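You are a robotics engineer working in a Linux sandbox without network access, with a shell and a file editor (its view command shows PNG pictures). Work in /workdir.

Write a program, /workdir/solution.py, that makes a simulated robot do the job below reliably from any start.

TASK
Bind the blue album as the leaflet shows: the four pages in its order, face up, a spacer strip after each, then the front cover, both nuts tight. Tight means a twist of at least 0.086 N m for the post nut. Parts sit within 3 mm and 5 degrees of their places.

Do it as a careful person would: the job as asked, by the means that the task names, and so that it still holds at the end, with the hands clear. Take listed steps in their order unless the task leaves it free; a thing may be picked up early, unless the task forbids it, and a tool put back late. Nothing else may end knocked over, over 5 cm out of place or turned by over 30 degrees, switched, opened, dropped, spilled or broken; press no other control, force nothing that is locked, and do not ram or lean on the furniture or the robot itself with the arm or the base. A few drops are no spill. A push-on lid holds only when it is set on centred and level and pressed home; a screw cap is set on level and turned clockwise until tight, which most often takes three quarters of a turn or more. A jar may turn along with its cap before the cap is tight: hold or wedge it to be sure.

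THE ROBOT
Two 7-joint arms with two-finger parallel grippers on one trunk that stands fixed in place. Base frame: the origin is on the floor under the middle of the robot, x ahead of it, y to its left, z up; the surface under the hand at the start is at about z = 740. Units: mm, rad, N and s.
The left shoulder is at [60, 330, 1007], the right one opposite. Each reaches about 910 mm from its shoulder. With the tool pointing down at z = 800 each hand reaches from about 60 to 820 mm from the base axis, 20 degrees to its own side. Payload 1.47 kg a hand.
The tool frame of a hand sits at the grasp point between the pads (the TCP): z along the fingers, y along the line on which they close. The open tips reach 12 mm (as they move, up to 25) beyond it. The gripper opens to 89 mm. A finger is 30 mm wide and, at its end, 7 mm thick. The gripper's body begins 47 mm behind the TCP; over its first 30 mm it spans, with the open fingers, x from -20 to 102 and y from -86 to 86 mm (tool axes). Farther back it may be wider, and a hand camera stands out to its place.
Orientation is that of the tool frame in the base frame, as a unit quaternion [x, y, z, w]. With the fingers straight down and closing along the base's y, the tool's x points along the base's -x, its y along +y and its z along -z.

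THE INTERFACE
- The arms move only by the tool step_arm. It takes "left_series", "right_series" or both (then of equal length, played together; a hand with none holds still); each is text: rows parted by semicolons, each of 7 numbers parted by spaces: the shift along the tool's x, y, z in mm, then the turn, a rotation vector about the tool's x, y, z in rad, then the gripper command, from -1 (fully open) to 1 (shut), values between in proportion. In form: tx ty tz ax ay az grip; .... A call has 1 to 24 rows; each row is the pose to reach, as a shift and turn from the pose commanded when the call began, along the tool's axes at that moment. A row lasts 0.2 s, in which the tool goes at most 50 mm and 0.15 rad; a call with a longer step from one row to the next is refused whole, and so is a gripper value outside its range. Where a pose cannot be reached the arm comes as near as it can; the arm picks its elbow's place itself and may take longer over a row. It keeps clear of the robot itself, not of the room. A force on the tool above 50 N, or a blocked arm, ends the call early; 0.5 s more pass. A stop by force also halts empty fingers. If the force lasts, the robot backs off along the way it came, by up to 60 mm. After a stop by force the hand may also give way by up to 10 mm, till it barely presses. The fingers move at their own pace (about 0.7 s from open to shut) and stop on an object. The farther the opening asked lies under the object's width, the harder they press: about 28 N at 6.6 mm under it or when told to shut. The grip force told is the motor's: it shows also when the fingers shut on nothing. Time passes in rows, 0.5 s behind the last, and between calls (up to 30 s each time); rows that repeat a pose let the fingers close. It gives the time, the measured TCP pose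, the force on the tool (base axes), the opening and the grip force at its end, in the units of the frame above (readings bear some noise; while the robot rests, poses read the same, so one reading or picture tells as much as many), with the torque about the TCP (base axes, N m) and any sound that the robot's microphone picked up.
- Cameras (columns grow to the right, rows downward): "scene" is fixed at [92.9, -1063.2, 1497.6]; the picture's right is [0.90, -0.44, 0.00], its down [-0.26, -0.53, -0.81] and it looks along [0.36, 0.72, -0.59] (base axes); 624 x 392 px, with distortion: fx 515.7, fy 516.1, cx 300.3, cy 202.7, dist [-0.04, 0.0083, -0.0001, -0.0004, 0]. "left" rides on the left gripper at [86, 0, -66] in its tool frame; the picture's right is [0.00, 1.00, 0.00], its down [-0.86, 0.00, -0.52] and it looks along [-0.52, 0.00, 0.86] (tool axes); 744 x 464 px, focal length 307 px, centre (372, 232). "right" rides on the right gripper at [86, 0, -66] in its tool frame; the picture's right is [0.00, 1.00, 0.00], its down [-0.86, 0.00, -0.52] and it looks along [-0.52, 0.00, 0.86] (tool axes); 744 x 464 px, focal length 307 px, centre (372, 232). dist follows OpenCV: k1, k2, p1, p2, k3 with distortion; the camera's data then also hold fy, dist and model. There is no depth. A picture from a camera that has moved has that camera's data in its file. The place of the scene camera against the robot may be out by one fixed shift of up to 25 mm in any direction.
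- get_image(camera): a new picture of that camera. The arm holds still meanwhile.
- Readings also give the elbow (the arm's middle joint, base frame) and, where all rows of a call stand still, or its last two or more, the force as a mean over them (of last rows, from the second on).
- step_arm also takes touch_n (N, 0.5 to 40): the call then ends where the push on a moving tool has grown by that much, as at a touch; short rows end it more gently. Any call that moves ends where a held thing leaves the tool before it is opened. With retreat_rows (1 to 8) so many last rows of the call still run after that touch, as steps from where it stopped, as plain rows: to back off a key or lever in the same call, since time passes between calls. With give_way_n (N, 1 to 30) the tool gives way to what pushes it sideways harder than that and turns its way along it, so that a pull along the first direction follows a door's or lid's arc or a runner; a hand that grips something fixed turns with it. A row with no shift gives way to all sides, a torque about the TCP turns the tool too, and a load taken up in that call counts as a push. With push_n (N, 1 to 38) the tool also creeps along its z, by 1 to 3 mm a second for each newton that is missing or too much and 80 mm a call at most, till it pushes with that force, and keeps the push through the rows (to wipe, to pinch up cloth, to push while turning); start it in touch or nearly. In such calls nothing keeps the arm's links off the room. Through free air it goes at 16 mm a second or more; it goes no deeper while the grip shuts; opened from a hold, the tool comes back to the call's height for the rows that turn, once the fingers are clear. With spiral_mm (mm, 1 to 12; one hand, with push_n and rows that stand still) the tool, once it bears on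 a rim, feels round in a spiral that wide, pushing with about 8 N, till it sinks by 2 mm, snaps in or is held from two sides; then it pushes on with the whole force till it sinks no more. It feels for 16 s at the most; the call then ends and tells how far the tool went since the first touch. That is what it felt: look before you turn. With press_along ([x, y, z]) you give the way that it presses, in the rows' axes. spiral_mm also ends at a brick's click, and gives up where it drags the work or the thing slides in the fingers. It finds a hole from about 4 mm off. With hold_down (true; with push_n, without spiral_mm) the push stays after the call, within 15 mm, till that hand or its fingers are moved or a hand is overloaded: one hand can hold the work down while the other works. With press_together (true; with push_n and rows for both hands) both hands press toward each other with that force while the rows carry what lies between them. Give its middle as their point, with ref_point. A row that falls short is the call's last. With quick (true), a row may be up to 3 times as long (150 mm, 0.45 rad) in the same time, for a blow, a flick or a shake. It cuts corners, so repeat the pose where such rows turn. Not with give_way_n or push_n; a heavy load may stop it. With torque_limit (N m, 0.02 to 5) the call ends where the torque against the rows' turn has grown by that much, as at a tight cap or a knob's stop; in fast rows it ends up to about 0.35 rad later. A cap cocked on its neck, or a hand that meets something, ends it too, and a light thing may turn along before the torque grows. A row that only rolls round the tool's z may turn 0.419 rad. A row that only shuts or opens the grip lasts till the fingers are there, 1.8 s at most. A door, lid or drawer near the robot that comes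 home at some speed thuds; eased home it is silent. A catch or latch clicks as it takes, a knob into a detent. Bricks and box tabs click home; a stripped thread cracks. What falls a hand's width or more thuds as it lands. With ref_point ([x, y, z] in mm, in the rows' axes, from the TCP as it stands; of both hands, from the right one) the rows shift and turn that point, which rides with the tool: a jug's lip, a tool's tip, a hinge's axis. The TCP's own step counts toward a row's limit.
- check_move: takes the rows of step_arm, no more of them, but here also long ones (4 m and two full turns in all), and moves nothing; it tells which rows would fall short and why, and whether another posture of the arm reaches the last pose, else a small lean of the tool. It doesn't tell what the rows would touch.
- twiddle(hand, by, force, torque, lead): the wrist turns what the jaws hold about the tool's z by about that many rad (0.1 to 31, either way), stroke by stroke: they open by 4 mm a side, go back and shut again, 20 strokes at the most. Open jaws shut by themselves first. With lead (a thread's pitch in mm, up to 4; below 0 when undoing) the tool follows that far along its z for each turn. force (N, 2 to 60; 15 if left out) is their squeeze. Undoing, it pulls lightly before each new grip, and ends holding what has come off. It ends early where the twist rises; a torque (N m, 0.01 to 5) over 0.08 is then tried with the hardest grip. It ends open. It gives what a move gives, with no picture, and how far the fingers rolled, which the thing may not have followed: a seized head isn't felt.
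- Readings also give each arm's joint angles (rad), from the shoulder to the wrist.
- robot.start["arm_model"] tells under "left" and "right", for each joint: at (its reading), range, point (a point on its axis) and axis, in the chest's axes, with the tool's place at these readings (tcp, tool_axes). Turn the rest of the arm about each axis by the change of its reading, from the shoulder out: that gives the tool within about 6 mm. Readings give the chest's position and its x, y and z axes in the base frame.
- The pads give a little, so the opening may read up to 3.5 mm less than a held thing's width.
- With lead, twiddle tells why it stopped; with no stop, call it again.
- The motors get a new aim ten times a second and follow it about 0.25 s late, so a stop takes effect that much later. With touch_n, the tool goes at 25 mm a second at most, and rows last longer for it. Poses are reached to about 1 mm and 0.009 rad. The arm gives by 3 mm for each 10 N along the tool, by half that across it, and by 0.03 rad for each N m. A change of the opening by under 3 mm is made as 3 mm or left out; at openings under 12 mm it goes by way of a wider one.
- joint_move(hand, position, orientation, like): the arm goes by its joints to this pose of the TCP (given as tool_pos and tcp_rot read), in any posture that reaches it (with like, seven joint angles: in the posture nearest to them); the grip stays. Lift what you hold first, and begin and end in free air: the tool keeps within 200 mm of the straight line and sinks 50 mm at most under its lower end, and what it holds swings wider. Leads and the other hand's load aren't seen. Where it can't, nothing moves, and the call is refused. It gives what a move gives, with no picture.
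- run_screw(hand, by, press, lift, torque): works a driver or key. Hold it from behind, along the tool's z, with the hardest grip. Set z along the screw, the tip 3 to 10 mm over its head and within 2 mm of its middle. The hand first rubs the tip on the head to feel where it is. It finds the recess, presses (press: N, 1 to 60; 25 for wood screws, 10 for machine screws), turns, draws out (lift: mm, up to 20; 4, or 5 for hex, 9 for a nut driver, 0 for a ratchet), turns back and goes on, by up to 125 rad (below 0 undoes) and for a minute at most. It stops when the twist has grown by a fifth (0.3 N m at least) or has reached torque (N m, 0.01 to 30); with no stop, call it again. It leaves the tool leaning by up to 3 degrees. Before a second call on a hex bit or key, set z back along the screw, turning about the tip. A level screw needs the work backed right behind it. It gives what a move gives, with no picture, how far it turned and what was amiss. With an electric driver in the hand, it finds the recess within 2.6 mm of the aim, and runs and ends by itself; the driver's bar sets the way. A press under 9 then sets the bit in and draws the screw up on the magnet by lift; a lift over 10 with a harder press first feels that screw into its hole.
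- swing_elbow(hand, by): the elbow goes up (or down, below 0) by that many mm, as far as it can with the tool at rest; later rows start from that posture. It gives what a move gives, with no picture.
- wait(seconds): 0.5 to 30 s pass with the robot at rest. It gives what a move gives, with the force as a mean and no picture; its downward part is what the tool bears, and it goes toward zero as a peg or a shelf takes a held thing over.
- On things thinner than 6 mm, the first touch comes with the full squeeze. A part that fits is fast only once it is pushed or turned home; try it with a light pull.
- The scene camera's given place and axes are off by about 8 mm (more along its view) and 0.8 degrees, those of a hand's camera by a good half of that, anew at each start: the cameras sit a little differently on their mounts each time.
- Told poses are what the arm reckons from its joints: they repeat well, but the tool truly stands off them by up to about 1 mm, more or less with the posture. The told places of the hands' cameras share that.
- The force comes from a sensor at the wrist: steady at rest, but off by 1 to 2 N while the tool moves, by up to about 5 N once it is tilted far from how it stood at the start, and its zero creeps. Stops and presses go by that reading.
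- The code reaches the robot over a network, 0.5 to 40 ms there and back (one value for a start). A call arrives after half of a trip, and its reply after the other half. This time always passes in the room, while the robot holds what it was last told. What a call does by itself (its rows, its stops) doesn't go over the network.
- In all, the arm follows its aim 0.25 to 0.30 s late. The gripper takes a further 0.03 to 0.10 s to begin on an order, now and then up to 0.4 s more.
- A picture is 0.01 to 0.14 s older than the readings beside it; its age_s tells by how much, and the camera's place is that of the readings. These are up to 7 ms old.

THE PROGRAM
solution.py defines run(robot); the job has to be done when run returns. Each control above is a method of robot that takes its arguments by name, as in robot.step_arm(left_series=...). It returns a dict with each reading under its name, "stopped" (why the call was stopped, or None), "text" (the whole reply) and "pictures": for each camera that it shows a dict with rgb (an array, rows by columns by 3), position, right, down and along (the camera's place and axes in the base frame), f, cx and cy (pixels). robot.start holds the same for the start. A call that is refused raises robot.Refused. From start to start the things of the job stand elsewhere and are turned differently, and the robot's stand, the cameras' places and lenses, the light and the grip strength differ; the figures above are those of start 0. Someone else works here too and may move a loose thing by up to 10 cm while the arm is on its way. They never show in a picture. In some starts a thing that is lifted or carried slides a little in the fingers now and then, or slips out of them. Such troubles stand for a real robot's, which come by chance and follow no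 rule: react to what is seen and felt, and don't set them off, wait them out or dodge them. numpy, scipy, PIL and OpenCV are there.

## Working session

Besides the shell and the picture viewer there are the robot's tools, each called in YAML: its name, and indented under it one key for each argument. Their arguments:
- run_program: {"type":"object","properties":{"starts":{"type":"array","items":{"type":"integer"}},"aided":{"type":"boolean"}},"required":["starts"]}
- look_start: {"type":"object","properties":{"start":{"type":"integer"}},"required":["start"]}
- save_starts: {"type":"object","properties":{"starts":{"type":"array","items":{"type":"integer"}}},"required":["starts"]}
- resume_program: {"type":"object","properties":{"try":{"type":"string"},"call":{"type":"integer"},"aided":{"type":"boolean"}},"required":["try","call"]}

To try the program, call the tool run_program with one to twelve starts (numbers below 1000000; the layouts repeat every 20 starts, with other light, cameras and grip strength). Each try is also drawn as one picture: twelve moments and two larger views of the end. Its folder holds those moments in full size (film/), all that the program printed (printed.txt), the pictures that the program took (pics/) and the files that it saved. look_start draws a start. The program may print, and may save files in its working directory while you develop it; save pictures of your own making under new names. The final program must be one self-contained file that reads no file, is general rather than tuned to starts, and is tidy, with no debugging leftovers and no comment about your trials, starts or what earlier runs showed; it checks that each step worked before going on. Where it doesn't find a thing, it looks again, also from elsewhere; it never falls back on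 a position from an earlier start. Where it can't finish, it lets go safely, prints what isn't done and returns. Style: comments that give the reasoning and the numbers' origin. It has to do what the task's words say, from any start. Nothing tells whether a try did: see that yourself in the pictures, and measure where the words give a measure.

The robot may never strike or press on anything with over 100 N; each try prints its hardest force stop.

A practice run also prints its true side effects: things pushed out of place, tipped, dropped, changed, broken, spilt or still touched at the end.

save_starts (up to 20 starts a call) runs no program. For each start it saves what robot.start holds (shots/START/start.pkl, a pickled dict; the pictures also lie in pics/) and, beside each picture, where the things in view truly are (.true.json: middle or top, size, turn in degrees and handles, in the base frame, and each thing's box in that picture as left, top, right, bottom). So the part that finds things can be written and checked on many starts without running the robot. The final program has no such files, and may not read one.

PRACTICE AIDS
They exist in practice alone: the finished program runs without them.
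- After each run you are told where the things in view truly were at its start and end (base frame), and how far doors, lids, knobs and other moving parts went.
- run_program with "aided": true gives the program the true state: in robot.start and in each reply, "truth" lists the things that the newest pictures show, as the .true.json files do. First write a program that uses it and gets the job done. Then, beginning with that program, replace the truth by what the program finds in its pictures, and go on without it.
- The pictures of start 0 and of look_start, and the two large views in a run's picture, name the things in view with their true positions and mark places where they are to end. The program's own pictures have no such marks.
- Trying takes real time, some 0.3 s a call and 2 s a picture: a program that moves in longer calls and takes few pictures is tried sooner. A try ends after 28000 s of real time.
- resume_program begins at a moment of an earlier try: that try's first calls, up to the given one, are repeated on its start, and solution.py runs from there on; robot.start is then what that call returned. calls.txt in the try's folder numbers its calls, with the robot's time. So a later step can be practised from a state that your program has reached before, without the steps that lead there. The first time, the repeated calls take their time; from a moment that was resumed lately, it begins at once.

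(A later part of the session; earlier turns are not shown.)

```bash
cd /workdir; cat src/p1_vision.py src/p2_parts.py
```

```text
import itertools

import cv2
import numpy as np
from scipy.ndimage import gaussian_filter1d
from scipy.optimize import least_squares
from scipy.spatial.transform import Rotation

# ---------------------------------------------------------------- poses (4 x 4, mm)


def pose(at=(0, 0, 0), turn=(0, 0, 0)):
    """The pose with this place and this rotation vector (rad)."""
    T = np.eye(4)
    T[:3, :3] = Rotation.from_rotvec(turn).as_matrix()
    T[:3, 3] = at
    return T


def level(x, y, z, yaw=0.0):
    """A level pose, turned by yaw degrees."""
    return pose((x, y, z), (0, 0, np.radians(yaw)))


def shifted(T, x=0.0, y=0.0, z=0.0):
    """T moved along the base's axes."""
    return pose((x, y, z)) @ T


def inv(T):
    return np.linalg.inv(T)


def apply(T, points):
    return np.asarray(points, float) @ T[:3, :3].T + T[:3, 3]


def distance(A, B):
    return np.linalg.norm(A[:3, 3] - B[:3, 3])


def turn_of(T):
    return Rotation.from_matrix(T[:3, :3]).as_rotvec()


def yaw_of(T):
    return np.degrees(np.arctan2(T[1, 0] - T[0, 1], T[0, 0] + T[1, 1]))


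def tilt_of(T):
    return np.degrees(np.arccos(np.clip(T[2, 2], -1, 1)))


def wrap(degrees, period=360):
    return (degrees + period / 2) % period - period / 2


def grid(xs, ys, z=0.0):
    """Points on a plane, as rows (ys) by columns (xs) by 3."""
    x, y = np.meshgrid(xs, ys)
    return np.dstack([x, y, np.full(x.shape, z)])


# ---------------------------------------------------------------- edge models
# An edge model is an array of rows: point (3), outward normal (3), sign, foot. The sign is 1
# where the inside is the brighter side, -1 where it is the darker, 0 where that depends on
# what lies behind. A foot edge (the lower end of a side wall) shows only to a camera it faces.


def polygon(corners, z=0.0, sign=0, foot=0, pitch=4.0):
    """Edge points along an anticlockwise polygon; the corners, where edges blur, are left out."""
    corners = np.asarray(corners, float)
    rows = []
    for a, b in zip(corners, np.roll(corners, -1, 0)):
        length = np.linalg.norm(b - a)
        along = (b - a) / length
        count = max(2, round(length / pitch))
        for s in np.linspace(2, length - 2, count):
            rows.append([*(a + s * along), z, along[1], -along[0], 0, sign, foot])
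    return np.array(rows)


def rectangle(x0, x1, y0, y1, **how):
    return polygon([(x0, y0), (x1, y0), (x1, y1), (x0, y1)], **how)


def hexagon(x, y, flats, **how):
    """A hexagon, flats mm across, with two of its flats facing along y."""
    a = np.radians(np.arange(6) * 60)
    return polygon(np.c_[np.cos(a), np.sin(a)] * flats / np.sqrt(3) + (x, y), **how)


def circle(x, y, radius, z=0.0, sign=0, foot=0, count=14):
    a = np.arange(count) * 2 * np.pi / count
    return np.array([[x + radius * c, y + radius * s, z, c, s, 0, sign, foot]
                     for c, s in zip(np.cos(a), np.sin(a))])


def printed_hexagon(x, y, flats, width, z=0.0):
    """A bright line along a hexagon: an outer and an inner edge."""
    return np.vstack([hexagon(x, y, flats + width, z=z, sign=1, pitch=6),
                      hexagon(x, y, flats - width, z=z, sign=-1, pitch=6)])


def photo(outer, inner):
    """A photo's white border."""
    return np.vstack([rectangle(*outer, sign=1), rectangle(*inner, sign=-1)])


# The parts' measures were taken from rectified close-ups. A part's frame lies on its top face,
# midway between its holes; x runs through the holes, a sheet reaches out along -y.
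POST_X = 32.0        # posts and holes are 64 mm apart
POST_HEIGHT = 60.0   # above the back cover's face
BACK_THICK = 4.0
BOSS_Y, BOSS_FLATS, BOSS_HEIGHT = -82.0, 30.0, 9.0   # the hexagon on every sheet: its handle
HOLES = np.vstack([circle(x, 0, 3.7) for x in (-POST_X, POST_X)])
BOSS = printed_hexagon(0, BOSS_Y, 15.6, 1.1, z=BOSS_HEIGHT)
PAGE = np.vstack([rectangle(-55, 55, -144, 10, pitch=6), HOLES, BOSS])
PAGE_A = np.vstack([PAGE, photo((-43.3, 12.8, -61.4, -13.7), (-37.8, 9.6, -58.1, -17.0)),
                    photo((0.2, 45.4, -138.3, -100.9), (5.0, 42.6, -135.3, -103.7))])
PAGE_B = np.vstack([PAGE, photo((-12.4, 44.1, -61.4, -13.7), (-6.7, 40.9, -58.1, -17.0)),
                    photo((-44.6, 0.2, -138.3, -100.9), (-40.0, -2.6, -135.3, -103.7))])
COVER = np.vstack([rectangle(-58, 58, -148, 12), HOLES, BOSS] + [
    printed_hexagon(x, y, 29.6, 1.6)
    for x, y in ((30, -65.4), (30, -98.6), (0.5, -48.9), (0.5, -115.2))])
STRIP = np.vstack([rectangle(-52, 52, -9, 9, pitch=2.5), HOLES,
                   rectangle(-52, 52, -9, 9, z=-9, foot=1)])
NUT = circle(0, 0, 12.1, count=48)   # its top's rim; the dark wall hardly shows
# The back cover: its cream endpaper, and its rim, whose wide side tells where the posts are.
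ENDPAPER = rectangle(-52, 52, -142, -12, sign=1, pitch=3)
BACK = np.vstack([ENDPAPER, rectangle(-58, 58, -148, 12, pitch=12)])

# ---------------------------------------------------------------- seeing


def finger_reach(width):
    """How far the tips stand beyond the TCP at this opening (felt on a table top)."""
    return np.interp(width, (0, 26, 40, 60, 89), (25.0, 25.2, 24.4, 21.3, 12.4))


class View:
    """A hand camera's picture with the camera's pose; the fingers' region is masked."""

    def __init__(self, picture, camera, tool, width, cast=1.0):
        self.rgb = (picture["rgb"] / cast).astype(np.float32)
        self.focal = picture["f"]
        self.centre = np.array([picture["cx"], picture["cy"]]) - 0.5   # to pixel indices
        self.camera, self.tool = camera, tool
        self.free = np.ones(self.rgb.shape[:2], np.uint8)
        tip = finger_reach(width)
        for side in (-1, 1):
            # The pad and the link behind it, as boxes: x from, x to, y from, y to, z from, z to.
            for box in ((-16, 17, -1, 8, tip - 42, tip + 1), (-16, 19, -1, 13, tip - 45, tip - 13),
                        (-14, 22, 0, 24, tip - 58, tip - 30), (-14, 22, 5, 60, tip - 75, tip - 50)):
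                corners = [(x, side * (width / 2 + y), z)
                           for x in box[:2] for y in box[2:4] for z in box[4:]]
                hull = cv2.convexHull(self.project(apply(tool, corners)).astype(np.int32))
                cv2.fillConvexPoly(self.free, hull, 0)

    def project(self, points):
        """Pixels of base points; those behind the camera land far outside the picture."""
        q = apply(inv(self.camera), points)
        return np.where(q[..., 2:] > 5, self.focal * q[..., :2] / np.maximum(q[..., 2:], 5)
                        + self.centre, -1e4)

    def sample(self, pixels, image=None):
        pixels = np.asarray(pixels, np.float32)
        return cv2.remap(self.rgb if image is None else image, pixels[..., 0], pixels[..., 1],
                         cv2.INTER_LINEAR)

    def sees(self, pixels):
        return self.sample(np.reshape(pixels, (1, -1, 2)), self.free)[0] > 0

    def colour(self, T, points):
        """The median colour at these points of a part, or None if few of them show."""
        pixels = self.project(apply(T, points)).reshape(-1, 2)
        seen = self.sees(pixels)
        if seen.mean() < 0.25:
            return None
        return np.median(self.sample(pixels[seen][None])[0], 0) + 1

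    def search(self, model, plane, half, yaws, count=1, cell=1.5):
        """Where the model fits best on a plane, within half mm of the plane's origin.

        The picture is rectified onto the plane and the model's edge directions are correlated
        with the picture's. Directions of log-colour gradients don't depend on the light.
        Gives (score, pose) pairs, best first; 1 would be a perfect match.
        """
        model = model[model[:, 2] == 0]
        middle = (model[:, :2].min(0) + model[:, :2].max(0)) / 2
        points = (model[:, :2] - middle) @ (1, 1j) / cell
        normals = model[:, 3:5] @ (1, 1j)
        radius, span = int(np.abs(points).max()) + 2, int(half / cell)
        size = 2 * (radius + span) + 1
        axis = (np.arange(2 * size) - size + 0.5) * cell / 2   # twice as fine, against aliasing
        pixels = self.project(apply(plane, grid(axis, axis)))
        flat = cv2.resize(self.sample(pixels), (size, size), interpolation=cv2.INTER_AREA)
        seen = cv2.erode(self.sample(pixels, self.free)[::2, ::2], np.ones((5, 5)))
        flat = np.log(flat + 10)
        slope = (cv2.Sobel(flat, -1, 1, 0) + 1j * cv2.Sobel(flat, -1, 0, 1)) / 8
        # Squaring makes an edge and its opposite alike; a slope of 4 % a cell counts half.
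        field = (slope ** 2).mean(2) / ((np.abs(slope) ** 2).mean(2) + 0.04 ** 2) * seen
        field = cv2.GaussianBlur(np.dstack([field.real, field.imag]).astype(np.float32), (0, 0), 0.6)
        best = np.full((2 * span + 1,) * 2, -1, np.float32)
        best_yaw = np.zeros_like(best)
        for yaw in yaws:
            spin = np.exp(1j * np.radians(yaw))
            at, way = points * spin, (normals * spin) ** 2 / len(points)
            stamp = np.zeros((2 * radius + 1, 2 * radius + 1, 2), np.float32)
            np.add.at(stamp, (np.rint(at.imag).astype(int) + radius,
                              np.rint(at.real).astype(int) + radius), np.c_[way.real, way.imag])
            score = cv2.matchTemplate(field, stamp, cv2.TM_CCORR)
            best_yaw[score > best] = yaw
            best = np.maximum(best, score)
        found = []
        for _ in range(count):
            row, column = np.unravel_index(best.argmax(), best.shape)
            T = level((column - span) * cell, (row - span) * cell, 0, best_yaw[row, column])
            found.append((float(best[row, column]), plane @ T @ pose((*-middle, 0))))
            cv2.circle(best, (int(column), int(row)), int(12 / cell), -1, -1)
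        return found

    def edges(self, model, T, reach):
        """For each model point in sight: the nearest clear edge across it, within reach px."""
        points, normals = apply(T, model[:, :3]), model[:, 3:6] @ T[:3, :3].T
        facing = ((self.camera[:3, 3] - points) * normals).sum(1) > 15
        pixels = self.project(points)
        along = self.project(points + 0.1 * np.cross(T[:3, 2], normals)) - pixels
        along /= np.linalg.norm(along, axis=1, keepdims=True) + 1e-9
        across = along[:, ::-1] * (1, -1)
        across *= np.sign(((self.project(points + 0.1 * normals) - pixels) * across).sum(1))[:, None]
        shown = ((facing | (model[:, 7] == 0)) & self.sees(pixels + (reach + 1) * across)
                 & self.sees(pixels - (reach + 1) * across))
        model, pixels, along, across = model[shown], pixels[shown], along[shown], across[shown]
        if not len(model):
            return model, pixels, across, np.zeros(0), np.zeros(0)
        steps = np.arange(-reach - 2.5, reach + 2.51, 0.5)
        line = pixels[:, None] + steps[:, None] * across[:, None]
        profile = sum(self.sample(line + k * along[:, None]) for k in (-1.5, -0.5, 0.5, 1.5)) / 4
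        slope = gaussian_filter1d(profile, 1.4, axis=1, order=1, mode="nearest") * 2
        sign = model[:, 6:7]
        strength = np.where(sign == 0, np.sqrt((slope ** 2).mean(2)), -sign * slope.mean(2))
        before, here, after = strength[:, :-2], strength[:, 1:-1], strength[:, 2:]
        steps = steps[1:-1]
        # Contrast against the local brightness; past 15 % a pixel an edge is as good as any.
        contrast = here / (profile.mean(2)[:, 1:-1] + 20)
        merit = np.tanh(contrast / 0.15) * np.exp(-0.5 * (steps / (0.8 * reach)) ** 2)
        merit *= (here >= before) & (here > after) & (np.abs(steps) <= reach)
        pick = np.arange(len(model)), merit.argmax(1)
        bend = np.minimum(before[pick] - 2 * here[pick] + after[pick], -1e-6)
        offset = steps[pick[1]] + np.clip(0.25 * (before[pick] - after[pick]) / bend, -0.25, 0.25)
        trust = np.clip((contrast[pick] - 0.015) / 0.035, 0, 1) * (merit[pick] > 0)
        return model, pixels, across, offset, trust

    def fit(self, model, T, slack, reaches=(6, 4, 3, 2, 2)):
        """Refines a part's pose on the picture's edges; gives the pose and its support.

        slack says how far T may be off: mm along and degrees about the part's own axes. The
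        support is the share of the model's points in sight that have an edge within a pixel.
        """
        slack = np.array(slack, float) * np.repeat((1, np.pi / 180), 3)
        hub = pose((*model[:, :2].mean(0), 0))
        change = np.zeros(6)

        def moved(step):
            return T @ hub @ pose(step[:3], step[3:]) @ inv(hub)

        for reach in reaches:
            shown, pixels, across, offset, trust = self.edges(model, moved(change), reach)
            if len(shown) < 0.25 * len(model):
                return T, 0.0

            def miss(step):
                now = self.project(apply(moved(step), shown[:, :3]))
                return ((now - pixels) * across).sum(1) - offset

            for _ in range(4):
                error = miss(change)
                slopes = np.array([miss(change + 1e-3 * e) - error for e in np.eye(6)]).T / 1e-3
                weight = trust / (1 + (error / (0.25 * reach)) ** 2) ** 2
                change = change - np.linalg.solve(
                    slopes.T @ (weight[:, None] * slopes) + np.diag(slack ** -2),
                    slopes.T @ (weight * error) + change / slack ** 2)
        return moved(change), float(np.mean(trust * (np.abs(miss(change)) < 1)))


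# ---------------------------------------------------------------- the parts

# Colours as the hand cameras show them once the endpaper is balanced to its cream.
COLOURS = {"pink": (175, 85, 135), "yellow": (191, 167, 83), "black": (60, 60, 61),
           "teal": (60, 141, 146), "blue": (57, 65, 93), "wood": (164, 130, 93),
           "steel": (151, 150, 152), "cream": (205, 200, 180)}


def off_colour(rgb, name):
    """How far a colour is from a named one in log colour; brightness doesn't count."""
    return np.inf if rgb is None else float(np.std(np.log(np.divide(rgb, COLOURS[name]))))


class Kind:
    """A kind of loose part: how it looks and how it is held."""

    def __init__(self, name, colour, model, thick, width, period=360):
        self.name, self.colour, self.model, self.thick = name, colour, model, thick
        self.width = width     # between the pads
        self.period = period   # the least turn (degrees) after which it looks the same
        self.is_sheet = period == 360
        low, high = model[:, :2].min(0), model[:, :2].max(0)
        self.middle = np.append((low + high) / 2, 0)
        self.corners = grid(*np.array([low, high]).T).reshape(-1, 3)
        outline = model[(model[:, 2] == 0) & (model[:, 6] == 0)]
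        self.face = outline[:, :3] - 4 * outline[:, 3:6]   # the margin: it is plain on all parts
        # Where the finger tips go: beside a sheet's boss, or down at another part's foot.
        self.handle = pose((0, BOSS_Y, 0) if self.is_sheet else (0, 0, -thick))

    def slack(self, shift, lift, tilt):
        """How far a fit may move it; a nut's small, round rim tells little of tilt or turn."""
        if self.period < 90:
            return shift, shift, lift, 0.3, 0.3, 0.01
        return shift, shift, lift, tilt, tilt, 5

    def has_colour(self, view, T):
        """Whether the part at T has this kind's colour. Light and shade shift one by up to 0.06."""
        rgb = view.colour(T, self.face)
        nearest = min(off_colour(rgb, kind.colour) for kind in KINDS)
        return off_colour(rgb, self.colour) < min(nearest + 0.03, 0.15)

    def confirm(self, view, T, slack, reaches=(10, 6, 4, 3, 2, 2)):
        """The part's pose if it lies near T, else None.

        True fits have a support over 0.75, false ones mostly under 0.5.
        """
        T, support = view.fit(self.model, T, self.slack(*slack), reaches)
        log('confirm', self.name, round(support, 2), show(T), self.has_colour(view, T))  #DBG
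        return T if support > 0.65 and self.has_colour(view, T) else None


PAGES = {colour: Kind(colour + " page", colour, model, 3, BOSS_FLATS) for colour, model in
         (("pink", PAGE_A), ("yellow", PAGE_B), ("black", PAGE_A), ("teal", PAGE_B))}
FRONT = Kind("front cover", "blue", COVER, 4, BOSS_FLATS)
SPACER = Kind("spacer strip", "wood", STRIP, 9, 18, period=180)
POST_NUT = Kind("post nut", "steel", NUT, 16, 24.5, period=4)
KINDS = [*PAGES.values(), FRONT, SPACER, POST_NUT]


def candidates(view, kind, plane, half, count):
    """Scored guesses at parts whose top lies in this plane, within half mm of its origin."""
    guesses = view.search(kind.model, plane, half, range(0, kind.period, 4), count,
                          cell=2 if kind.is_sheet else 1.5)
    # A nut scores over 0.65; the squares of the board's grid, which are as wide, up to 0.45.
    return [guess for guess in guesses if kind is not POST_NUT or guess[0] > 0.55]


def best_fits(view, guesses, slack, reaches):
    """Fits (kind, pose) guesses; of those that hold up, the best one claims each place."""
    found = []
    for kind, T in guesses:
        T, support = view.fit(kind.model, T, kind.slack(*slack), reaches)
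        if support > 0.7 and kind.has_colour(view, T):
            found.append((kind.is_sheet, support, kind, T))
    parts = []   # sheets go first, as their spines can pass for strips
    for *_, kind, T in sorted(found, key=lambda entry: entry[:2], reverse=True):
        if all(distance(T, other) > 17 for _, other in parts):
            parts.append((kind, T))
    return parts


def find_lying(view, centre, half):
    """All parts that lie level within half mm of centre, a pose on the surface that bears them."""
    guesses = [(kind, T) for kind in KINDS for _, T in candidates(
        view, kind, centre @ pose((0, 0, kind.thick)), half, 2 if kind.is_sheet else 5)]
    return best_fits(view, guesses, (5, 1, 1), (6, 4, 3, 2, 2))


def find_askew(view, kind, centre, heights):
    """Parts of one kind round centre that may lie on other things: higher, and tilted."""
    leans = [(0, 0, 0)]
    if kind is not POST_NUT:
        leans += [np.radians(tilt) * np.array([np.cos(way), np.sin(way), 0]) for tilt in (12, 24)
                  for way in np.arange(8) * np.pi / 4]
    scored = [guess for height, lean in itertools.product(heights, leans) for guess in
              candidates(view, kind, centre @ pose((0, 0, height + kind.thick), lean), 90, 2)]
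    scored.sort(key=lambda guess: -guess[0])
    return best_fits(view, [(kind, T) for _, T in scored[:20]], (5, 10, 8), (12, 8, 6, 4, 3, 2, 2))


# ---------------------------------------------------------------- the leaflet
# The leaflet's frame lies in the middle of its lower edge, x to the reader's right, y up the
# sheet, which leans at 60 degrees. Its steps stand in rows of five panels.
PANEL = np.array([81.6, 88.3])


def panel(step):
    """The middle of a step's panel."""
    row, column = divmod(step - 1, 5)
    return PANEL * (column - 2, 2.5 - row) + (0, 8)


def find_leaflet(view, ink, album):
    """The pose beyond the album at which the ink best matches the layout, and that match."""
    cell = 4.0
    xs, ys = np.arange(-204, 205, cell), np.arange(12, 270, cell)
    drawings = [(*panel(step) - (0, 11), 35, 23) for step in range(1, 12)]
    drawings += [(-38, 50, 48, 33), (124, 46, 54, 38)]   # the bound album's two pictures
    x, y, _ = grid(xs, ys).transpose(2, 0, 1)
    layout = sum(np.hypot((x - cx) / rx, (y - cy) / ry) < 1 for cx, cy, rx, ry in drawings)
    band = grid(np.arange(-504, 505, cell), ys)   # 300 mm more to either side
    best = None, -1
    for ahead, yaw in itertools.product(np.arange(80, 280, 5), np.arange(-30, 31, 2.5)):
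        T = level(album[0, 3] + ahead, album[1, 3] - 70, album[2, 3] - 13, yaw - 90) \
            @ pose(turn=(np.radians(60), 0, 0))   # its foot is on the table, 13 mm lower
        match = cv2.matchTemplate(view.sample(view.project(apply(T, band)), ink),
                                  layout.astype(np.float32), cv2.TM_CCOEFF_NORMED)[0]
        if match.max() > best[1]:
            best = T @ pose((cell * match.argmax() - 300, 0, 0)), match.max()
    return best


def read_leaflet(view, album):
    """The pages in the leaflet's order (its steps 2, 4, 6 and 8), or None if that isn't clear."""
    # Dividing by the paper round each pixel takes out shadows and the colour of the light.
    smooth = cv2.GaussianBlur(view.rgb, (0, 0), 0.7) + 1
    tint = smooth / cv2.morphologyEx(smooth, cv2.MORPH_CLOSE, np.ones((45, 45)))
    T, match = find_leaflet(view, np.minimum(1 - tint.min(2), 0.5) * view.free, album)
    # The new page is a slanted patch in the middle of its panel; each pixel there votes for
    # the nearest page colour, or for none if it is nearer the pale colours of the photos.
    patch = grid(np.linspace(-28, 28, 25), np.linspace(-11, 11, 11)).reshape(1, -1, 3) \
        @ np.array([[1, -0.17, 0], [0.35, 1, 0], [0, 0, 1]])
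    palette = np.array([COLOURS[name] for name in PAGES] + [(190, 190, 190), (150, 120, 100)]) / 255
    votes = []
    for step in (2, 4, 6, 8):
        pixels = view.project(apply(T, patch + (*panel(step) - (2, 1), 0)))
        seen = view.sample(pixels, tint)[0][view.sees(pixels)]
        nearest = np.linalg.norm(seen[:, None] - palette, axis=2).argmin(1)
        votes.append(np.bincount(nearest, minlength=6)[:4] / patch.shape[1])
    order = np.argmax(votes, axis=1)
    log('leaflet', round(float(match), 2), show(T), np.round(votes, 2).tolist())  #DBG
    if match < 0.45 or len(set(order)) < 4 or np.max(votes, axis=1).min() < 0.12:
        return None
    return [list(PAGES.values())[k] for k in order]
```

```bash
cd /workdir; cat src/p3_hand.py; cat src/dbg.py; cat dev.py
```

```text
# ---------------------------------------------------------------- a hand

# A hand's pose is kept upright here: the tool's frame turned over, so that a hand that points
# down is a level pose with its camera on the -x side, and a grasp is part pose @ offset.
OVER = np.diag([-1.0, 1, -1, 1])
FULL_OPENING = 88.8
# From the arm model: the wrist lies 247 mm behind the TCP and 76 mm off the tool's axis, and
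# 649 mm from the shoulder when the arm is straight. Work keeps a margin to that.
WRIST_BEHIND, WRIST_ASIDE, WRIST_REACH = 247.0, 76.0, 630.0
# Elbow out to the side: clear of the shoulder's singular posture, in which joints 1 and 3 wind
# up against their ends, and with room in the last joint. The arms are mirror images.
ELBOW_OUT = [-1.1, 0.6, 1.5, 2.1, -0.7, 1.1, -2.5]


class Unfinished(Exception):
    """The job can't go on; the text says why."""


class Hand:
    def __init__(self, robot, name):
        self.robot, self.name = robot, name
        self.side = 1 if name == "left" else -1
        self.shoulder = np.add(robot.start["chest position"],
                               robot.start["arm_model"][name]["point"][0])
        self.mount = np.eye(4)   # the camera's true pose in its told one
        self.cast = np.ones(3)   # the colour cast of its pictures
        self.album = None        # the back cover's pose as this arm measures it
        self.read(robot.start)
        self.opening = self.width

    def read(self, reply):
        self.pose = pose(reply[self.name + "_tool_pos"],
                         Rotation.from_quat(reply[self.name + "_tcp_rot"]).as_rotvec()) @ OVER
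        self.width = reply[self.name + "_grip_width"]
        self.force = np.array(reply[self.name + "_contact_force"])
        self.joints = np.array(reply[self.name + "_joint angles"])
        return reply

    def overreach(self, T):
        """By how many mm the pose is too far from the shoulder; below 0 it is in reach."""
        way = apply(T, (0, 0, WRIST_BEHIND)) - self.shoulder
        along = way @ T[:3, 2]
        across = np.linalg.norm(way - along * T[:3, 2])
        return np.hypot(along, across - WRIST_ASIDE) - WRIST_REACH

    def within_reach(self, T):
        """T, drawn toward the shoulder as far as needed."""
        inward = (self.shoulder - T[:3, 3])[:2]
        while self.overreach(T) > 0:
            T = shifted(T, *(5 * inward / np.linalg.norm(inward)))
        return T

    def unwound(self, T):
        """A pose's yaw as this wrist gets there: its travel lies nearly all toward its own side."""
        return wrap(yaw_of(T) - 135 * self.side) + 135 * self.side

    def path(self, stations, step):
        """Poses from here through the stations, step mm and 0.13 rad apart at most."""
        # The last joint reads about -2.3 at a yaw of 0; that tells which way the wrist is wound.
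        wound = self.side * np.degrees(self.joints[6] + 2.3)
        yaw = wound + wrap(yaw_of(self.pose) - wound)
        poses = []
        for start, end in zip((self.pose, *stations), stations):
            spin = wrap(yaw_of(end) - yaw)
            if abs(spin) > 15:
                spin = self.unwound(end) - yaw
            lean, last_lean = (turn_of(level(0, 0, 0, -yaw_of(T)) @ T) for T in (start, end))
            turn = np.hypot(np.radians(spin), np.linalg.norm(last_lean - lean))
            way = end[:3, 3] - start[:3, 3]
            count = int(max(np.linalg.norm(way) / step, turn / 0.13)) + 1
            poses += [level(*(start[:3, 3] + s * way), yaw + s * spin)
                      @ pose(turn=lean + s * (last_lean - lean))
                      for s in np.arange(1, count + 1) / count]
            yaw += spin
        return poses

    def play(self, poses, **guards):
        """One call of step_arm through these poses; gives None, or why it was stopped."""
        grip = 1 - 2 * self.opening / FULL_OPENING
        rows = []
        for T in poses:
            step = OVER @ inv(self.pose) @ T @ OVER
            rows.append(" ".join(f"{v:.4f}" for v in (*step[:3, 3], *turn_of(step), grip)))
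        series = {self.name + "_series": "; ".join(rows)}
        return self.read(self.robot.step_arm(**series, **guards))["stopped"]

    def go(self, *stations, step=40.0, **guards):
        """Moves through these poses; gives None, or why the move was stopped."""
        poses = self.path(stations, step)
        poses.append(poses[-1])   # a row at rest: the arm follows 0.3 s late
        for first in range(0, len(poses), 22):   # 22 rows turn less than half a turn
            stopped = self.play(poses[first:first + 22], **guards)
            if stopped:
                return stopped
        return None

    def is_at(self, T, mm=4.0, degrees=2.0):
        return (distance(self.pose, T) < mm
                and np.degrees(np.linalg.norm(turn_of(inv(T) @ self.pose))) < degrees)

    def settle(self, T, point=(0, 0, 0)):
        """Moves to T, so that this point, which rides with the hand, is as true as can be had.

        The arm follows its aim in steps of about 1 mm and half a degree, and the readings show
        them. So half a step is what can be asked for in the end.
        """
        stopped = self.go(T)
        for tolerance in (0.35, 0.45, 0.5, 0.55, 0.6, 0.7):
            miss = apply(T, point) - apply(self.pose, point)
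            square = self.is_at(T, np.inf, 0.45)
            if stopped or (square and np.abs(miss[:2]).max() < tolerance):
                break
            stopped = self.go(shifted(self.pose, *miss) if square else T)
        return self.is_at(T, 2.5, 1.2)

    def lower(self, z, step, touch_n):
        """Straight down to this height or to a touch; tells whether it got (nearly) there."""
        self.go(shifted(self.pose, z=z - self.pose[2, 3]), step=step, touch_n=touch_n)
        return self.pose[2, 3] < z + 1.5

    def rub(self, radius):
        """Rises 1.5 mm from a touch and circles down by 3: a hole that caught slips over its post.

        The robot's own spiral presses with 8 N, which would lever a sheet out of the fingers.
        """
        angles = np.arange(20) * np.pi / 4
        self.play([shifted(self.pose, radius * np.cos(a), radius * np.sin(a), z)
                   for a, z in zip(angles, np.linspace(1.5, -1.5, 20))]
                  + 2 * [shifted(self.pose, z=-1.5)])

    def grip(self, opening):
        self.opening = opening
        return self.play([self.pose])

    def holds(self, width):
        """Whether the shut fingers stand at a part of this width."""
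        return self.opening == 0 and abs(self.width - width) < 2.5

    def look(self):
        picture = self.robot.get_image(camera=self.name)["pictures"][self.name]
        axes = np.array([picture["right"], picture["down"], picture["along"]]).T
        told = pose(picture["position"], Rotation.from_matrix(axes).as_rotvec())
        return View(picture, told @ self.mount, self.pose @ OVER, self.width, self.cast)

    def raised(self, z):
        """The hand's pose, lifted to this height if it is lower."""
        return shifted(self.pose, z=max(z - self.pose[2, 3], 0))

    def elbow_is_out(self):
        return self.joints[1] > 0.2 and self.joints[0] < 0.8 and 0.4 < self.joints[2] < 2.5

    def park(self):
        """To a place before its own shoulder, clear of the other hand's work and the leaflet."""
        home = level(400, 350 * self.side, 980)
        if not self.is_at(home, 10, 5):
            self.go(self.raised(880), home)
        tool = home @ OVER
        # The way by joints is refused if the tool would swing wide; that depends on the elbow.
        for swing in (0, 150, -60, -60):
            if self.elbow_is_out() and self.is_at(home, 10, 5):
                return
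            try:
                if swing:
                    self.read(self.robot.swing_elbow(hand=self.name, by=swing))
                self.read(self.robot.joint_move(
                    hand=self.name, position=tool[:3, 3].tolist(), like=ELBOW_OUT,
                    orientation=Rotation.from_matrix(tool[:3, :3]).as_quat().tolist()))
                log('joint_move', self.name, swing, self.joints)  #DBG
            except self.robot.Refused:
                continue


import pickle as _pk, time as _time
_L=[];_F=open('dbg.txt','w');_N=[0,0.0]
np.set_printoptions(suppress=True,precision=2,linewidth=200)
def show(T): return '%.2f %.2f %.2f y%.2f t%.2f'%(*T[:3,3],yaw_of(T),tilt_of(T))
def log(*a): print('[%d p%d %.0fs]'%(_N[0],len(_L)-1,_N[1]),*a,file=_F,flush=True)
_look=Hand.look
def look(self):
    v=_look(self);_L.append(dict(arm=self.name,png=cv2.imencode('.jpg',np.clip(v.rgb,0,255).astype('u1'),[1,97,cv2.IMWRITE_JPEG_SAMPLING_FACTOR,0x111111])[1],camera=v.camera,mount=self.mount,album=self.album,tool=v.tool,w=self.width,q=self.joints,call=_N[0]));return v
Hand.look=look
class _R:
    def __init__(s,r): s.r=r;s.start=r.start;s.Refused=r.Refused
    def __getattr__(s,n):
        f=getattr(s.r,n)
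        def g(**k):
            try: o=f(**k)
            except s.Refused as e:
                log('REFUSED',n,e);raise
            _N[0]+=1;_N[1]=o.get('t',_N[1])
            if o.get('stopped') and 'as much as was asked' not in o['stopped']: log('STOP',n,o['stopped'])
            odd={a:b for a,b in o.items() if not a.startswith(('left','right','chest')) and a not in ('t','text','stopped','pictures','truth')}
            if odd: log('EXTRA',n,odd)
            if 'truth' in o and n=='get_image': _T.append((_N[0],o['truth']))
            return o
        return g
_T=[]
_B=[];_init=Binder.__init__
def init(s,r): _init(s,r);_B.append(s)
Binder.__init__=init
_run=run
def run(robot):
    try: _run(_R(robot))
    finally:
        b=_B[0];log('END',_time.process_time())
        _pk.dump(dict(log=_L,truth=_T,hands={h.name:(h.mount,h.cast,h.album) for h in b.hands}),open('log.pkl','wb'))
import pickle,sys,glob,json,time
exec(open('/workdir/src/p1_vision.py').read());exec(open('/workdir/src/p2_parts.py').read());log=print
def told(p):
    T=np.eye(4);R=np.array([p['right'],p['down'],p['along']]).T;u,_,v=np.linalg.svd(R);T[:3,:3]=u@v;T[:3,3]=p['position'];return T
NOM=np.eye(4);a=np.radians(31.14);NOM[:3,:3]=np.array([[0,1,0],[-np.cos(a),0,-np.sin(a)],[-np.sin(a),0,np.cos(a)]]).T;NOM[:3,3]=[86.3,0,-66.1]
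def mkview(l,mount):
    c=told(l['pic']);return View(l['pic'],c@mount,c@inv(NOM),l['w'])
def draw(v,items,scale=2):
    im=v.rgb.copy();im[v.free==0]=im[v.free==0]*.7+np.array([0,0,70])
    im=cv2.resize(im.astype('u1'),None,fx=scale,fy=scale,interpolation=cv2.INTER_CUBIC)
    for m,T in items:
        sh,px,ac,off,tr=v.edges(m,T,2)
        for p,o,t in zip(px,off,tr):
            cv2.circle(im,tuple(np.rint((p+.5)*scale-.5).astype(int).tolist()),1,(0,255,0) if abs(o)<1 and t>.5 else (255,0,0),-1)
    return im
def sheet(ims,cols,out='/workdir/v/a.png'):
    h=max(i.shape[0] for i in ims);w=max(i.shape[1] for i in ims);M=np.zeros((h*((len(ims)+cols-1)//cols),w*cols,3),'u1')
    for k,i in enumerate(ims): M[k//cols*h:k//cols*h+i.shape[0],k%cols*w:k%cols*w+i.shape[1]]=i
    cv2.imwrite(out,M[...,::-1])
def show(T): return '%.2f %.2f %.2f yaw %.2f tilt %.2f'%(*T[:3,3],yaw_of(T),tilt_of(T))
def lview(l,mount=None):
    c=l['camera'] if mount is None else l['camera']@inv(l['mount'])@mount
    return View(dict(rgb=l['rgb'],f=307.1,cx=372,cy=232),c,l['tool'],l['w'])
def truth(s):
    f=sorted(glob.glob(f'/workdir/shots/{s%20}/pics/*scene*.true.json'))[0];return json.load(open(f))
def load(run):
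    f=glob.glob(f'/workdir/runs/{run}*/log.pkl')[0];D=pickle.load(open(f,'rb'))
    for l in D['log']: l['rgb']=cv2.imdecode(l['png'],1)
    return D
```

```bash
cd /workdir; cat src/p4_job.py
```

```text
# ---------------------------------------------------------------- calibration

# Views of the back cover: distance, then yaw, pitch and roll in degrees, then how far aside in
# the picture it lies; for the left hand. They differ widely, so that the camera's mount and the
# cover's place can be told apart. The last is taken from where the sheets are put on.
CALIBRATION_VIEWS = ((215, 0, 0, 0, -100), (200, 0, 0, 22, 0), (230, 0, -18, -15, 0),
                     (200, 120, 18, 0, -40), (200, 60, 10, 0, 60), (215, 0, 0, 0, 70))


def aim(target, away, yaw, pitch, roll, aside):
    """The hand's pose from which its camera sees the target point."""
    T = level(0, 0, 0, yaw) @ pose(turn=np.radians((roll, pitch, 0)))
    # The camera sits at (-86, 0, 66) in the upright hand and looks along (0.52, 0, -0.86).
    return shifted(T, *(target - apply(T, (-86 + 0.52 * away, aside, 66 - 0.86 * away))))


def calibrate(hand, rough):
    """Finds the camera's true mount, its colour cast and the back cover's pose, all together."""
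    paper = grid(np.linspace(-52, 52, 5), np.linspace(-142, -12, 5)).reshape(-1, 3)
    middle = rough @ pose(paper.mean(0))
    sightings = []
    for away, yaw, pitch, roll, aside in CALIBRATION_VIEWS:
        yaw, roll, aside = hand.side * np.array([yaw, roll, aside])
        hand.go(hand.within_reach(aim(middle[:3, 3], away, yaw, pitch, roll, aside)))
        view = hand.look()
        _, T = view.search(ENDPAPER, middle, 40, range(-9, 10, 3))[0]
        T, support = view.fit(ENDPAPER, T, (10, 10, 10, 5, 5, 5), (14, 10, 6, 4, 3, 2, 2))
        log('cal', round(support, 2), hand.joints)  #DBG
        if support > 0.85:
            sightings.append((view, T))
    if len(sightings) < 4:
        return False

    def misses(x):
        seen_as = [view.camera @ inv(pose(x[:3], x[3:6])) @ inv(view.camera) @ level(*x[6:])
                   for view, _ in sightings]
        return np.ravel([view.project(apply(A, paper)) - view.project(apply(T, paper))
                         for A, (view, T) in zip(seen_as, sightings)])

    best = least_squares(misses, [0] * 6 + [*rough[:3, 3], yaw_of(rough)])
    log('CAL', hand.name, best.x[:3].round(2), np.degrees(best.x[3:6]).round(2), show(level(*best.x[6:])), best.fun.std().round(2))  #DBG
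    if best.fun.std() > 1.5:   # px; the arm's own errors leave up to 0.9
        return False
    hand.mount = hand.mount @ pose(best.x[:3], best.x[3:6])
    hand.album = level(*best.x[6:])
    cream = np.median([view.colour(T, 0.8 * paper + 0.2 * paper.mean(0))
                       for view, T in sightings], 0) / COLOURS["cream"]
    hand.cast = hand.cast * cream / cream.mean()
    # What error is left in mount and arm cancels if the cover is measured once more from about
    # where the held parts will be measured.
    hand.go(hand.within_reach(hand.album @ level(10, -50, 115)))
    T, support = hand.look().fit(ENDPAPER, hand.album, (3, 3, 0.5, 0.5, 0.5, 2))
    log('near', round(support, 2), show(T))  #DBG
    hand.album = level(*T[:3, 3], yaw_of(T))
    return support > 0.85


# ---------------------------------------------------------------- the job

CLEAR = 110.0     # TCP height over the back cover at which finger tips and load pass the posts
TIP = 25.5        # TCP to finger tips that close on a part
NUT_SPARE = 4.0   # the tips stay this far above a nut's foot, so they never rub the cover
TWIST = 0.15      # N m: well over the 0.086 asked for, and half of what the thread bears
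ATTEMPTS = 12     # for each part


class Binder:
    def __init__(self, robot):
        self.robot = robot
        self.hands = [Hand(robot, "left"), Hand(robot, "right")]
        self.loose = []   # (kind, pose) of the loose parts as last seen
        self.bound = []   # (kind, pose in the back cover's frame) of what is on the posts
        self.load = None  # (hand, kind, hold, the pose it was taken from) while a part is held

    # ------------------------------------------------------------ getting about

    def use(self, hand):
        """Clears the way for this hand and sees that its arm is in a good posture."""
        for other in self.hands:
            if other is not hand or not hand.elbow_is_out():
                other.park()

    def travel(self, hand, T, step=40.0):
        """To T, on a way above the posts; tells whether the hand got there."""
        clear = hand.album[2, 3] + CLEAR
        stopped = hand.go(hand.raised(max(clear, T[2, 3])), shifted(T, z=max(clear - T[2, 3], 0)),
                          T, step=step)
        if stopped or not hand.is_at(T): log('TRAVEL', stopped, show(hand.pose), show(T), hand.joints)  #DBG
        return not stopped and hand.is_at(T)

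    def look_at(self, hand, point, height, yaw=0):
        """A picture with this point well clear of the fingers; the TCP is height mm over it."""
        self.use(hand)
        hand.opening = FULL_OPENING
        self.travel(hand, hand.within_reach(level(*point, yaw) @ pose((10, 0, height))))
        return hand.look()

    # ------------------------------------------------------------ looking round

    def find_back_cover(self):
        """The back cover's rough pose, from an uncalibrated camera."""
        for hand, x, y in itertools.product(self.hands, (480, 400), (0, 180)):
            self.use(hand)
            hand.go(level(x, y * hand.side, 980))
            view = hand.look()
            # The board is 9 mm thick and lies on the surface at z = 740.
            for _, T in view.search(BACK, level(x + 40, y * hand.side, 749 + BACK_THICK), 220,
                                    range(0, 180, 4), count=3, cell=2):
                T, support = view.fit(ENDPAPER, T, (10, 10, 3, 1, 1, 5), (8, 6, 4, 3, 2, 2))
                # The endpaper looks the same both ways round. Beside it, the end with the posts
                # is cover for 24 mm and the other for 6; the cover is bluer than the board.
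                ends = [(A, view.colour(A, grid(range(-20, 21, 5), (-2, 2, 6))))
                        for A in (T, T @ level(0, -154, 0, 180))]
                log('back', round(support, 2), show(T), [e[1] for e in ends])  #DBG
                if support > 0.85 and all(rgb is not None for _, rgb in ends):
                    T, _ = max(ends, key=lambda end: end[1][2] / end[1][1])
                    return level(*T[:3, 3], yaw_of(T))
        raise Unfinished("the back cover wasn't found")

    def get_bearings(self):
        """Calibrates both hands and reads the leaflet; gives the pages in its order."""
        for hand in self.hands:
            hand.opening = FULL_OPENING
            hand.park()
        rough, order = self.find_back_cover(), None
        for hand in self.hands:
            self.use(hand)
            if not (calibrate(hand, rough) or calibrate(hand, rough)):
                raise Unfinished(f"the {hand.name} camera couldn't be calibrated")
            for aside in (0, 120, -120):
                if not order:
                    # Tipped up far enough that the steps show above the fingers.
                    hand.go(hand.within_reach(pose(rough[:3, 3] + (10, aside - 70, 270),
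                                                   (0, np.radians(-42), 0))))
                    order = read_leaflet(hand.look(), hand.album)
            self.scan(hand, hand.album[:3, 3] + (-160, 250 * hand.side - 68, 0))
        if not order:
            raise Unfinished("the leaflet couldn't be read")
        return order

    def note(self, hand, seen):
        """Enters parts in the list of loose ones, in place of what it said about them."""
        seen = [(kind, T) for kind, T in seen if not any(
            kind is other and distance(T, hand.album @ place) < 7 for other, place in self.bound)]
        log('seen', [(k.colour, show(T)) for k, T in seen])  #DBG
        self.loose = seen + [(kind, T) for kind, T in self.loose if not any(
            kind is other and (kind.is_sheet or distance(T, U) < 17) for other, U in seen)]
        return seen

    def scan(self, hand, point, yaw=0):
        """Looks over the board round a point."""
        centre = level(*point[:2], hand.album[2, 3] - BACK_THICK)
        view = self.look_at(hand, centre[:3, 3], 205, yaw)
        seen = find_lying(view, centre, 290)
        # What shows in the album's place is its top, seen as if it lay lower.
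        self.note(hand, [(kind, T) for kind, T in seen if np.any(
            np.abs(apply(inv(hand.album) @ T, kind.middle) - (0, -68, 0))[:2] > (58, 80))])

    def find_fallen(self, hand, kind, point):
        """Looks for a part that left the fingers over this point, and may lie on other things."""
        centre = level(*point[:2], hand.album[2, 3] - BACK_THICK)
        for yaw in (0, 90, 45):
            view = self.look_at(hand, centre[:3, 3], 215, yaw * hand.side)
            for heights in ((0, 12), (26, 40, 54, 66)):
                seen = self.note(hand, find_askew(view, kind, centre, heights))
                if any(np.linalg.norm((apply(T, kind.middle) - point)[:2]) < 70 for _, T in seen):
                    return

    def recall(self, kind):
        """Takes a part of this kind off the list; looks over the whole board if there is none."""
        lookouts = [(hand, x, y, yaw) for x, y, yaw in
                    ((-160, 250, 0), (-40, 330, 0), (-120, 70, 0), (-20, 160, 0), (-250, 330, 0),
                     (-250, 120, 0), (-80, 130, 90), (-80, 330, 90)) for hand in self.hands]
        while not any(other is kind for other, _ in self.loose):
            if not lookouts:
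                raise Unfinished(f"no {kind.name} was found")
            hand, x, y, yaw = lookouts.pop(0)
            self.scan(hand, hand.album[:3, 3] + (x, y * hand.side - 68, 0), yaw * hand.side)
        # The highest goes first: one that has fallen on other things is in their way.
        index = max((T[2, 3] // 5 if T[2, 3] > self.hands[0].album[2, 3] + kind.thick else 0, -n)
                    for n, (other, T) in enumerate(self.loose) if other is kind)[1]
        return self.loose.pop(-index)[1]

    # ------------------------------------------------------------ picking up

    def plan(self, kind, T, place):
        """The hand that suits both the part at T and its place, the part's pose, and the hold.

        A strip or nut looks the same when turned, so its pose is turned to suit the wrist.
        """
        hands = sorted(self.hands, key=lambda hand: -hand.side * T[1, 3])
        # Leaning about the line of closing draws the wrist back, which lengthens the reach.
        for lean, hand in itertools.product((0,) if kind is POST_NUT else (0, 7, 14), hands):
            options = []
            for turn in range(0, 360, 180 if kind is SPACER else 60):
                turned = level(0, 0, 0, turn)
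                part, handle = (T, kind.handle @ turned) if kind.is_sheet else (T @ turned,
                                                                                kind.handle)
                # The tips are 30 mm wide, so a leaning hand stands on their corners.
                hold = handle @ pose(turn=(0, np.radians(-lean), 0)) \
                    @ pose((0, 0, TIP + 15 * np.tan(np.radians(lean))))
                ends = [shifted(E, z=hand.album[2, 3] + CLEAR - E[2, 3])
                        for E in (part @ hold, hand.album @ place @ hold)]
                yaws = np.array([hand.side * hand.unwound(E) for E in ends])
                if max(map(hand.overreach, ends)) < 0 and -20 < yaws.min() and yaws.max() < 270:
                    options.append((np.abs(yaws).sum(), turn, part, hold))
            if options:
                return (hand, *min(options)[2:])
        raise Unfinished(f"no arm reaches both the {kind.name} and the album")

    def fetch(self, kind, place):
        """One try at picking up a part of this kind; tells whether it is in the hand."""
        hand, T, hold = self.plan(kind, self.recall(kind), place)
        log('FETCH', kind.name, hand.name, show(T), 'hold', show(hold))  #DBG
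        self.use(hand)
        point = apply(T, kind.middle)
        # Two looks on the way down, as someone may move the part meanwhile. The fingers open
        # 7 mm a side, which keeps them off neighbours and posts.
        for height, opening in ((85, FULL_OPENING), (22, kind.width + 14)):
            hand.opening = opening
            over = shifted(T @ hold, z=height)
            if not (self.travel(hand, over) if height > 50 else hand.settle(over)):
                self.loose.append((kind, T))
                hand.park()
                return False
            askew = tilt_of(T) > 1.5 or T[2, 3] > hand.album[2, 3] + kind.thick
            T = kind.confirm(hand.look(), T, (5, 4, 4) if askew else (5, 1, 1))
            if T is None:
                self.scan(hand, point)
                return False
        if self.grasp(hand, kind, T @ hold):
            self.load = hand, kind, inv(T) @ hand.pose, T
            self.lift()
            return True
        self.open_and_rise(hand, kind)
        self.find_fallen(hand, kind, point)
        return False

    def grasp(self, hand, kind, grasp):
        """Goes down till the tips touch, for the deepest hold, and shuts; tells whether it holds."""
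        hand.go(grasp @ pose((0, 0, 7)), step=8, touch_n=4)
        if kind is POST_NUT:
            hand.settle(grasp @ pose((0, 0, NUT_SPARE)))
        else:
            hand.go(grasp @ pose((0, 0, -4)), step=2, touch_n=3)
        log('down', show(inv(grasp) @ hand.pose), hand.force)  #DBG
        # Standing on a page beside the part is no harm; higher up, the tips are on the part.
        if (inv(grasp) @ hand.pose)[2, 3] > 5.5:
            return False
        hand.grip(0)
        log('grip', hand.width, show(inv(grasp) @ hand.pose), hand.force)  #DBG
        return hand.holds(kind.width)

    def lift(self):
        """Levels the held part about its highest corner, so none of it sinks, and lifts it."""
        hand, kind, hold, T = self.load
        corner = max(kind.corners, key=lambda corner: apply(T, corner)[2])
        flat = level(*apply(T, corner), yaw_of(T)) @ pose(-corner) @ hold
        clear = max(hand.album[2, 3] + CLEAR, flat[2, 3] + 20)
        hand.go(flat, shifted(flat, z=clear - flat[2, 3]), step=20)

    def measure_hold(self):
        """Looks how the part sits in the fingers now; tells whether it is there and was seen."""
        hand, kind, hold, origin = self.load
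        if not hand.holds(kind.width):
            return False
        view = hand.look()
        # A part that slides goes down, so the fit also starts from lower poses.
        fits = [view.fit(kind.model, shifted(hand.pose @ inv(hold), z=-sunk), kind.slack(3, 2, 3),
                         (12, 8, 6, 4, 3, 2, 2)) for sunk in (0, 2.5, 5)]
        T, support = max(fits, key=lambda fit: fit[1])
        log('in hand', [round(f[1], 2) for f in fits], show(inv(T) @ hand.pose))  #DBG
        if support > 0.55:
            self.load = hand, kind, inv(T) @ hand.pose, origin
        return support > 0.55

    def open_and_rise(self, hand, kind):
        hand.grip(kind.width + 14)
        self.load = None
        hand.go(hand.raised(max(hand.album[2, 3] + CLEAR, hand.pose[2, 3] + 30)), step=20)

    def put_back(self):
        """Sets the held part down where it was taken from, if it is still in the fingers."""
        hand, kind, hold, origin = self.load
        if hand.holds(kind.width):
            self.travel(hand, shifted(origin @ hold, z=15), step=25)
        if hand.holds(kind.width):
            hand.lower(hand.pose[2, 3] - 20, step=2, touch_n=3)
        point = apply(hand.pose @ inv(hold), kind.middle)
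        self.open_and_rise(hand, kind)
        return point

    # ------------------------------------------------------------ putting on

    def over_posts(self, place):
        """Brings the held part 2.5 mm over the posts' tips; tells whether it is there."""
        hand, kind, hold, _ = self.load
        seat = hand.album @ place
        above = shifted(seat, z=POST_HEIGHT + kind.thick + 2.5 - place[2, 3])
        if not (hand.holds(kind.width) and self.travel(hand, shifted(above, z=18) @ hold, step=25)
                and self.measure_hold()):
            return False
        now = self.load[2]
        # Far askew in the fingers, the part would bring the hand down on the posts.
        if distance(now, hold) > 10 or tilt_of(now @ inv(hold)) > 7:
            return False
        return hand.settle(above @ now, inv(now)[:3, 3])

    def depth(self):
        """How far the held part's underside, at the posts, is below their tips."""
        hand, kind, hold, _ = self.load
        return hand.album[2, 3] + POST_HEIGHT + kind.thick - (hand.pose @ inv(hold))[2, 3]

    def work_down(self, depth, step, touch_n):
        """Lowers the held part to this depth, rubbing where it catches; tells whether it did."""
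        hand, kind, _, _ = self.load
        for radius in (0, 1.0, 1.0, 1.5, 2.0):
            if radius:
                hand.rub(radius)
            if not hand.holds(kind.width):
                return False
            if self.depth() < depth - 1.5:
                hand.lower(hand.pose[2, 3] - (depth - self.depth()), step, touch_n)
            log('work', radius, round(depth, 1), round(self.depth(), 1), show(inv(hand.album) @ hand.pose @ inv(self.load[2])), hand.force)  #DBG
            if self.depth() > depth - 1.5:
                return hand.holds(kind.width)
        return False

    def thread(self, place):
        """Lowers the held sheet or strip over the posts; tells whether it came down on the stack."""
        hand, kind, _, _ = self.load
        full = POST_HEIGHT + kind.thick - place[2, 3]
        for _ in range(3):
            if not self.over_posts(place):
                return False
            # Slowly past the tips and the seam 8 mm under them; the holes clear by 0.7 mm. A sheet
            # that catches may tilt in the fingers before much is felt, so the camera checks.
            entered = self.work_down(min(11, full - 1), step=1.2, touch_n=2.5)
            if self.measure_hold() and entered and self.depth() > 8.5:
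                if self.work_down(full - 1.5, step=4, touch_n=4):
                    hand.lower(hand.pose[2, 3] - (full + 2 - self.depth()), step=1.5, touch_n=2.5)
                    log('seat', round(self.depth() - full, 1), hand.force)  #DBG
                    return True
        return False

    def screw_on(self, place):
        """Sets the held nut on its post and turns it; tells whether it came tight."""
        hand, kind, _, _ = self.load
        # Unscrewed, a nut takes in 2.5 mm of the post.
        if not (self.over_posts(place) and self.work_down(3, step=1, touch_n=3)):
            return False
        hand.lower(hand.pose[2, 3] - 3, step=1, touch_n=3)
        log('nut on', round(self.depth(), 1), hand.force)  #DBG
        if not hand.holds(kind.width):
            return False
        self.load = None
        # The thread has a pitch of 1 mm and about 6 turns to go. It is tight when the twist is
        # reached and a second try turns it no further.
        for _ in range(8):
            reply = hand.read(self.robot.twiddle(hand=hand.name, by=22, torque=TWIST, lead=1.0))
            hand.opening = kind.width + 14
            if "twist" in (reply["stopped"] or "") and reply["fingers rolled"] < 0.2:
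                return True
            # The strokes leave the hand a little askew.
            hand.settle(level(*apply(hand.album, place[:3, 3])[:2], hand.pose[2, 3],
                              yaw_of(hand.pose)))
            if kind.confirm(hand.look(), shifted(hand.album @ place, z=2), (1, 3, 0)) is None:
                break
        return False

    def is_at_place(self, hand, kind, place):
        """Looks whether a part is at this place on the posts: within 2.5 mm and degrees."""
        seat = hand.album @ place
        view = self.look_at(hand, apply(seat, kind.middle) + (0, 0 if kind.is_sheet else -20, 0), 125)
        T = kind.confirm(view, seat, (2, 2, 2), (6, 4, 3, 2, 2))
        if T is not None: log('seated?', show(inv(seat) @ T))  #DBG
        return (T is not None and distance(T, seat) < 2.5 and tilt_of(T) < 2.5
                and abs(yaw_of(inv(seat) @ T)) < 2.5)

    def add(self, kind, x=0.0):
        """Puts one part on the posts (a nut on the post at x), whatever slips on the way."""
        height = sum(other.thick for other, _ in self.bound if other is not POST_NUT)
        place = pose((x, 0, height + kind.thick))
        for _ in range(ATTEMPTS):
            if not self.fetch(kind, place):
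                continue
            hand = self.load[0]
            fast = self.screw_on(place) if kind is POST_NUT else self.thread(place)
            if fast or not self.load:
                point = apply(hand.album @ place, kind.middle)
                self.open_and_rise(hand, kind)
            else:
                point = self.put_back()
            # A sheet or strip that slipped on the posts may have landed right by itself.
            if (fast or kind is not POST_NUT) and self.is_at_place(hand, kind, place):
                self.bound.append((kind, place))
                return
            log('FALLEN', kind.name, point)  #DBG
            self.find_fallen(hand, kind, point)
        raise Unfinished(f"the {kind.name} couldn't be put on")

    def bind(self):
        for page in self.get_bearings():
            self.add(page)
            self.add(SPACER)
        self.add(FRONT)
        self.add(POST_NUT, POST_X)
        self.add(POST_NUT, -POST_X)

    def clear_away(self):
        if self.load:
            self.put_back()
        for hand in self.hands:
            hand.park()


def run(robot):
    binder = Binder(robot)
    try:
        binder.bind()
        print("The album is bound and both nuts are tight.")
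    except Unfinished as trouble:
        print("Not done:", trouble, "- on the posts so far:", [kind.name for kind, _ in binder.bound])
    binder.clear_away()
```

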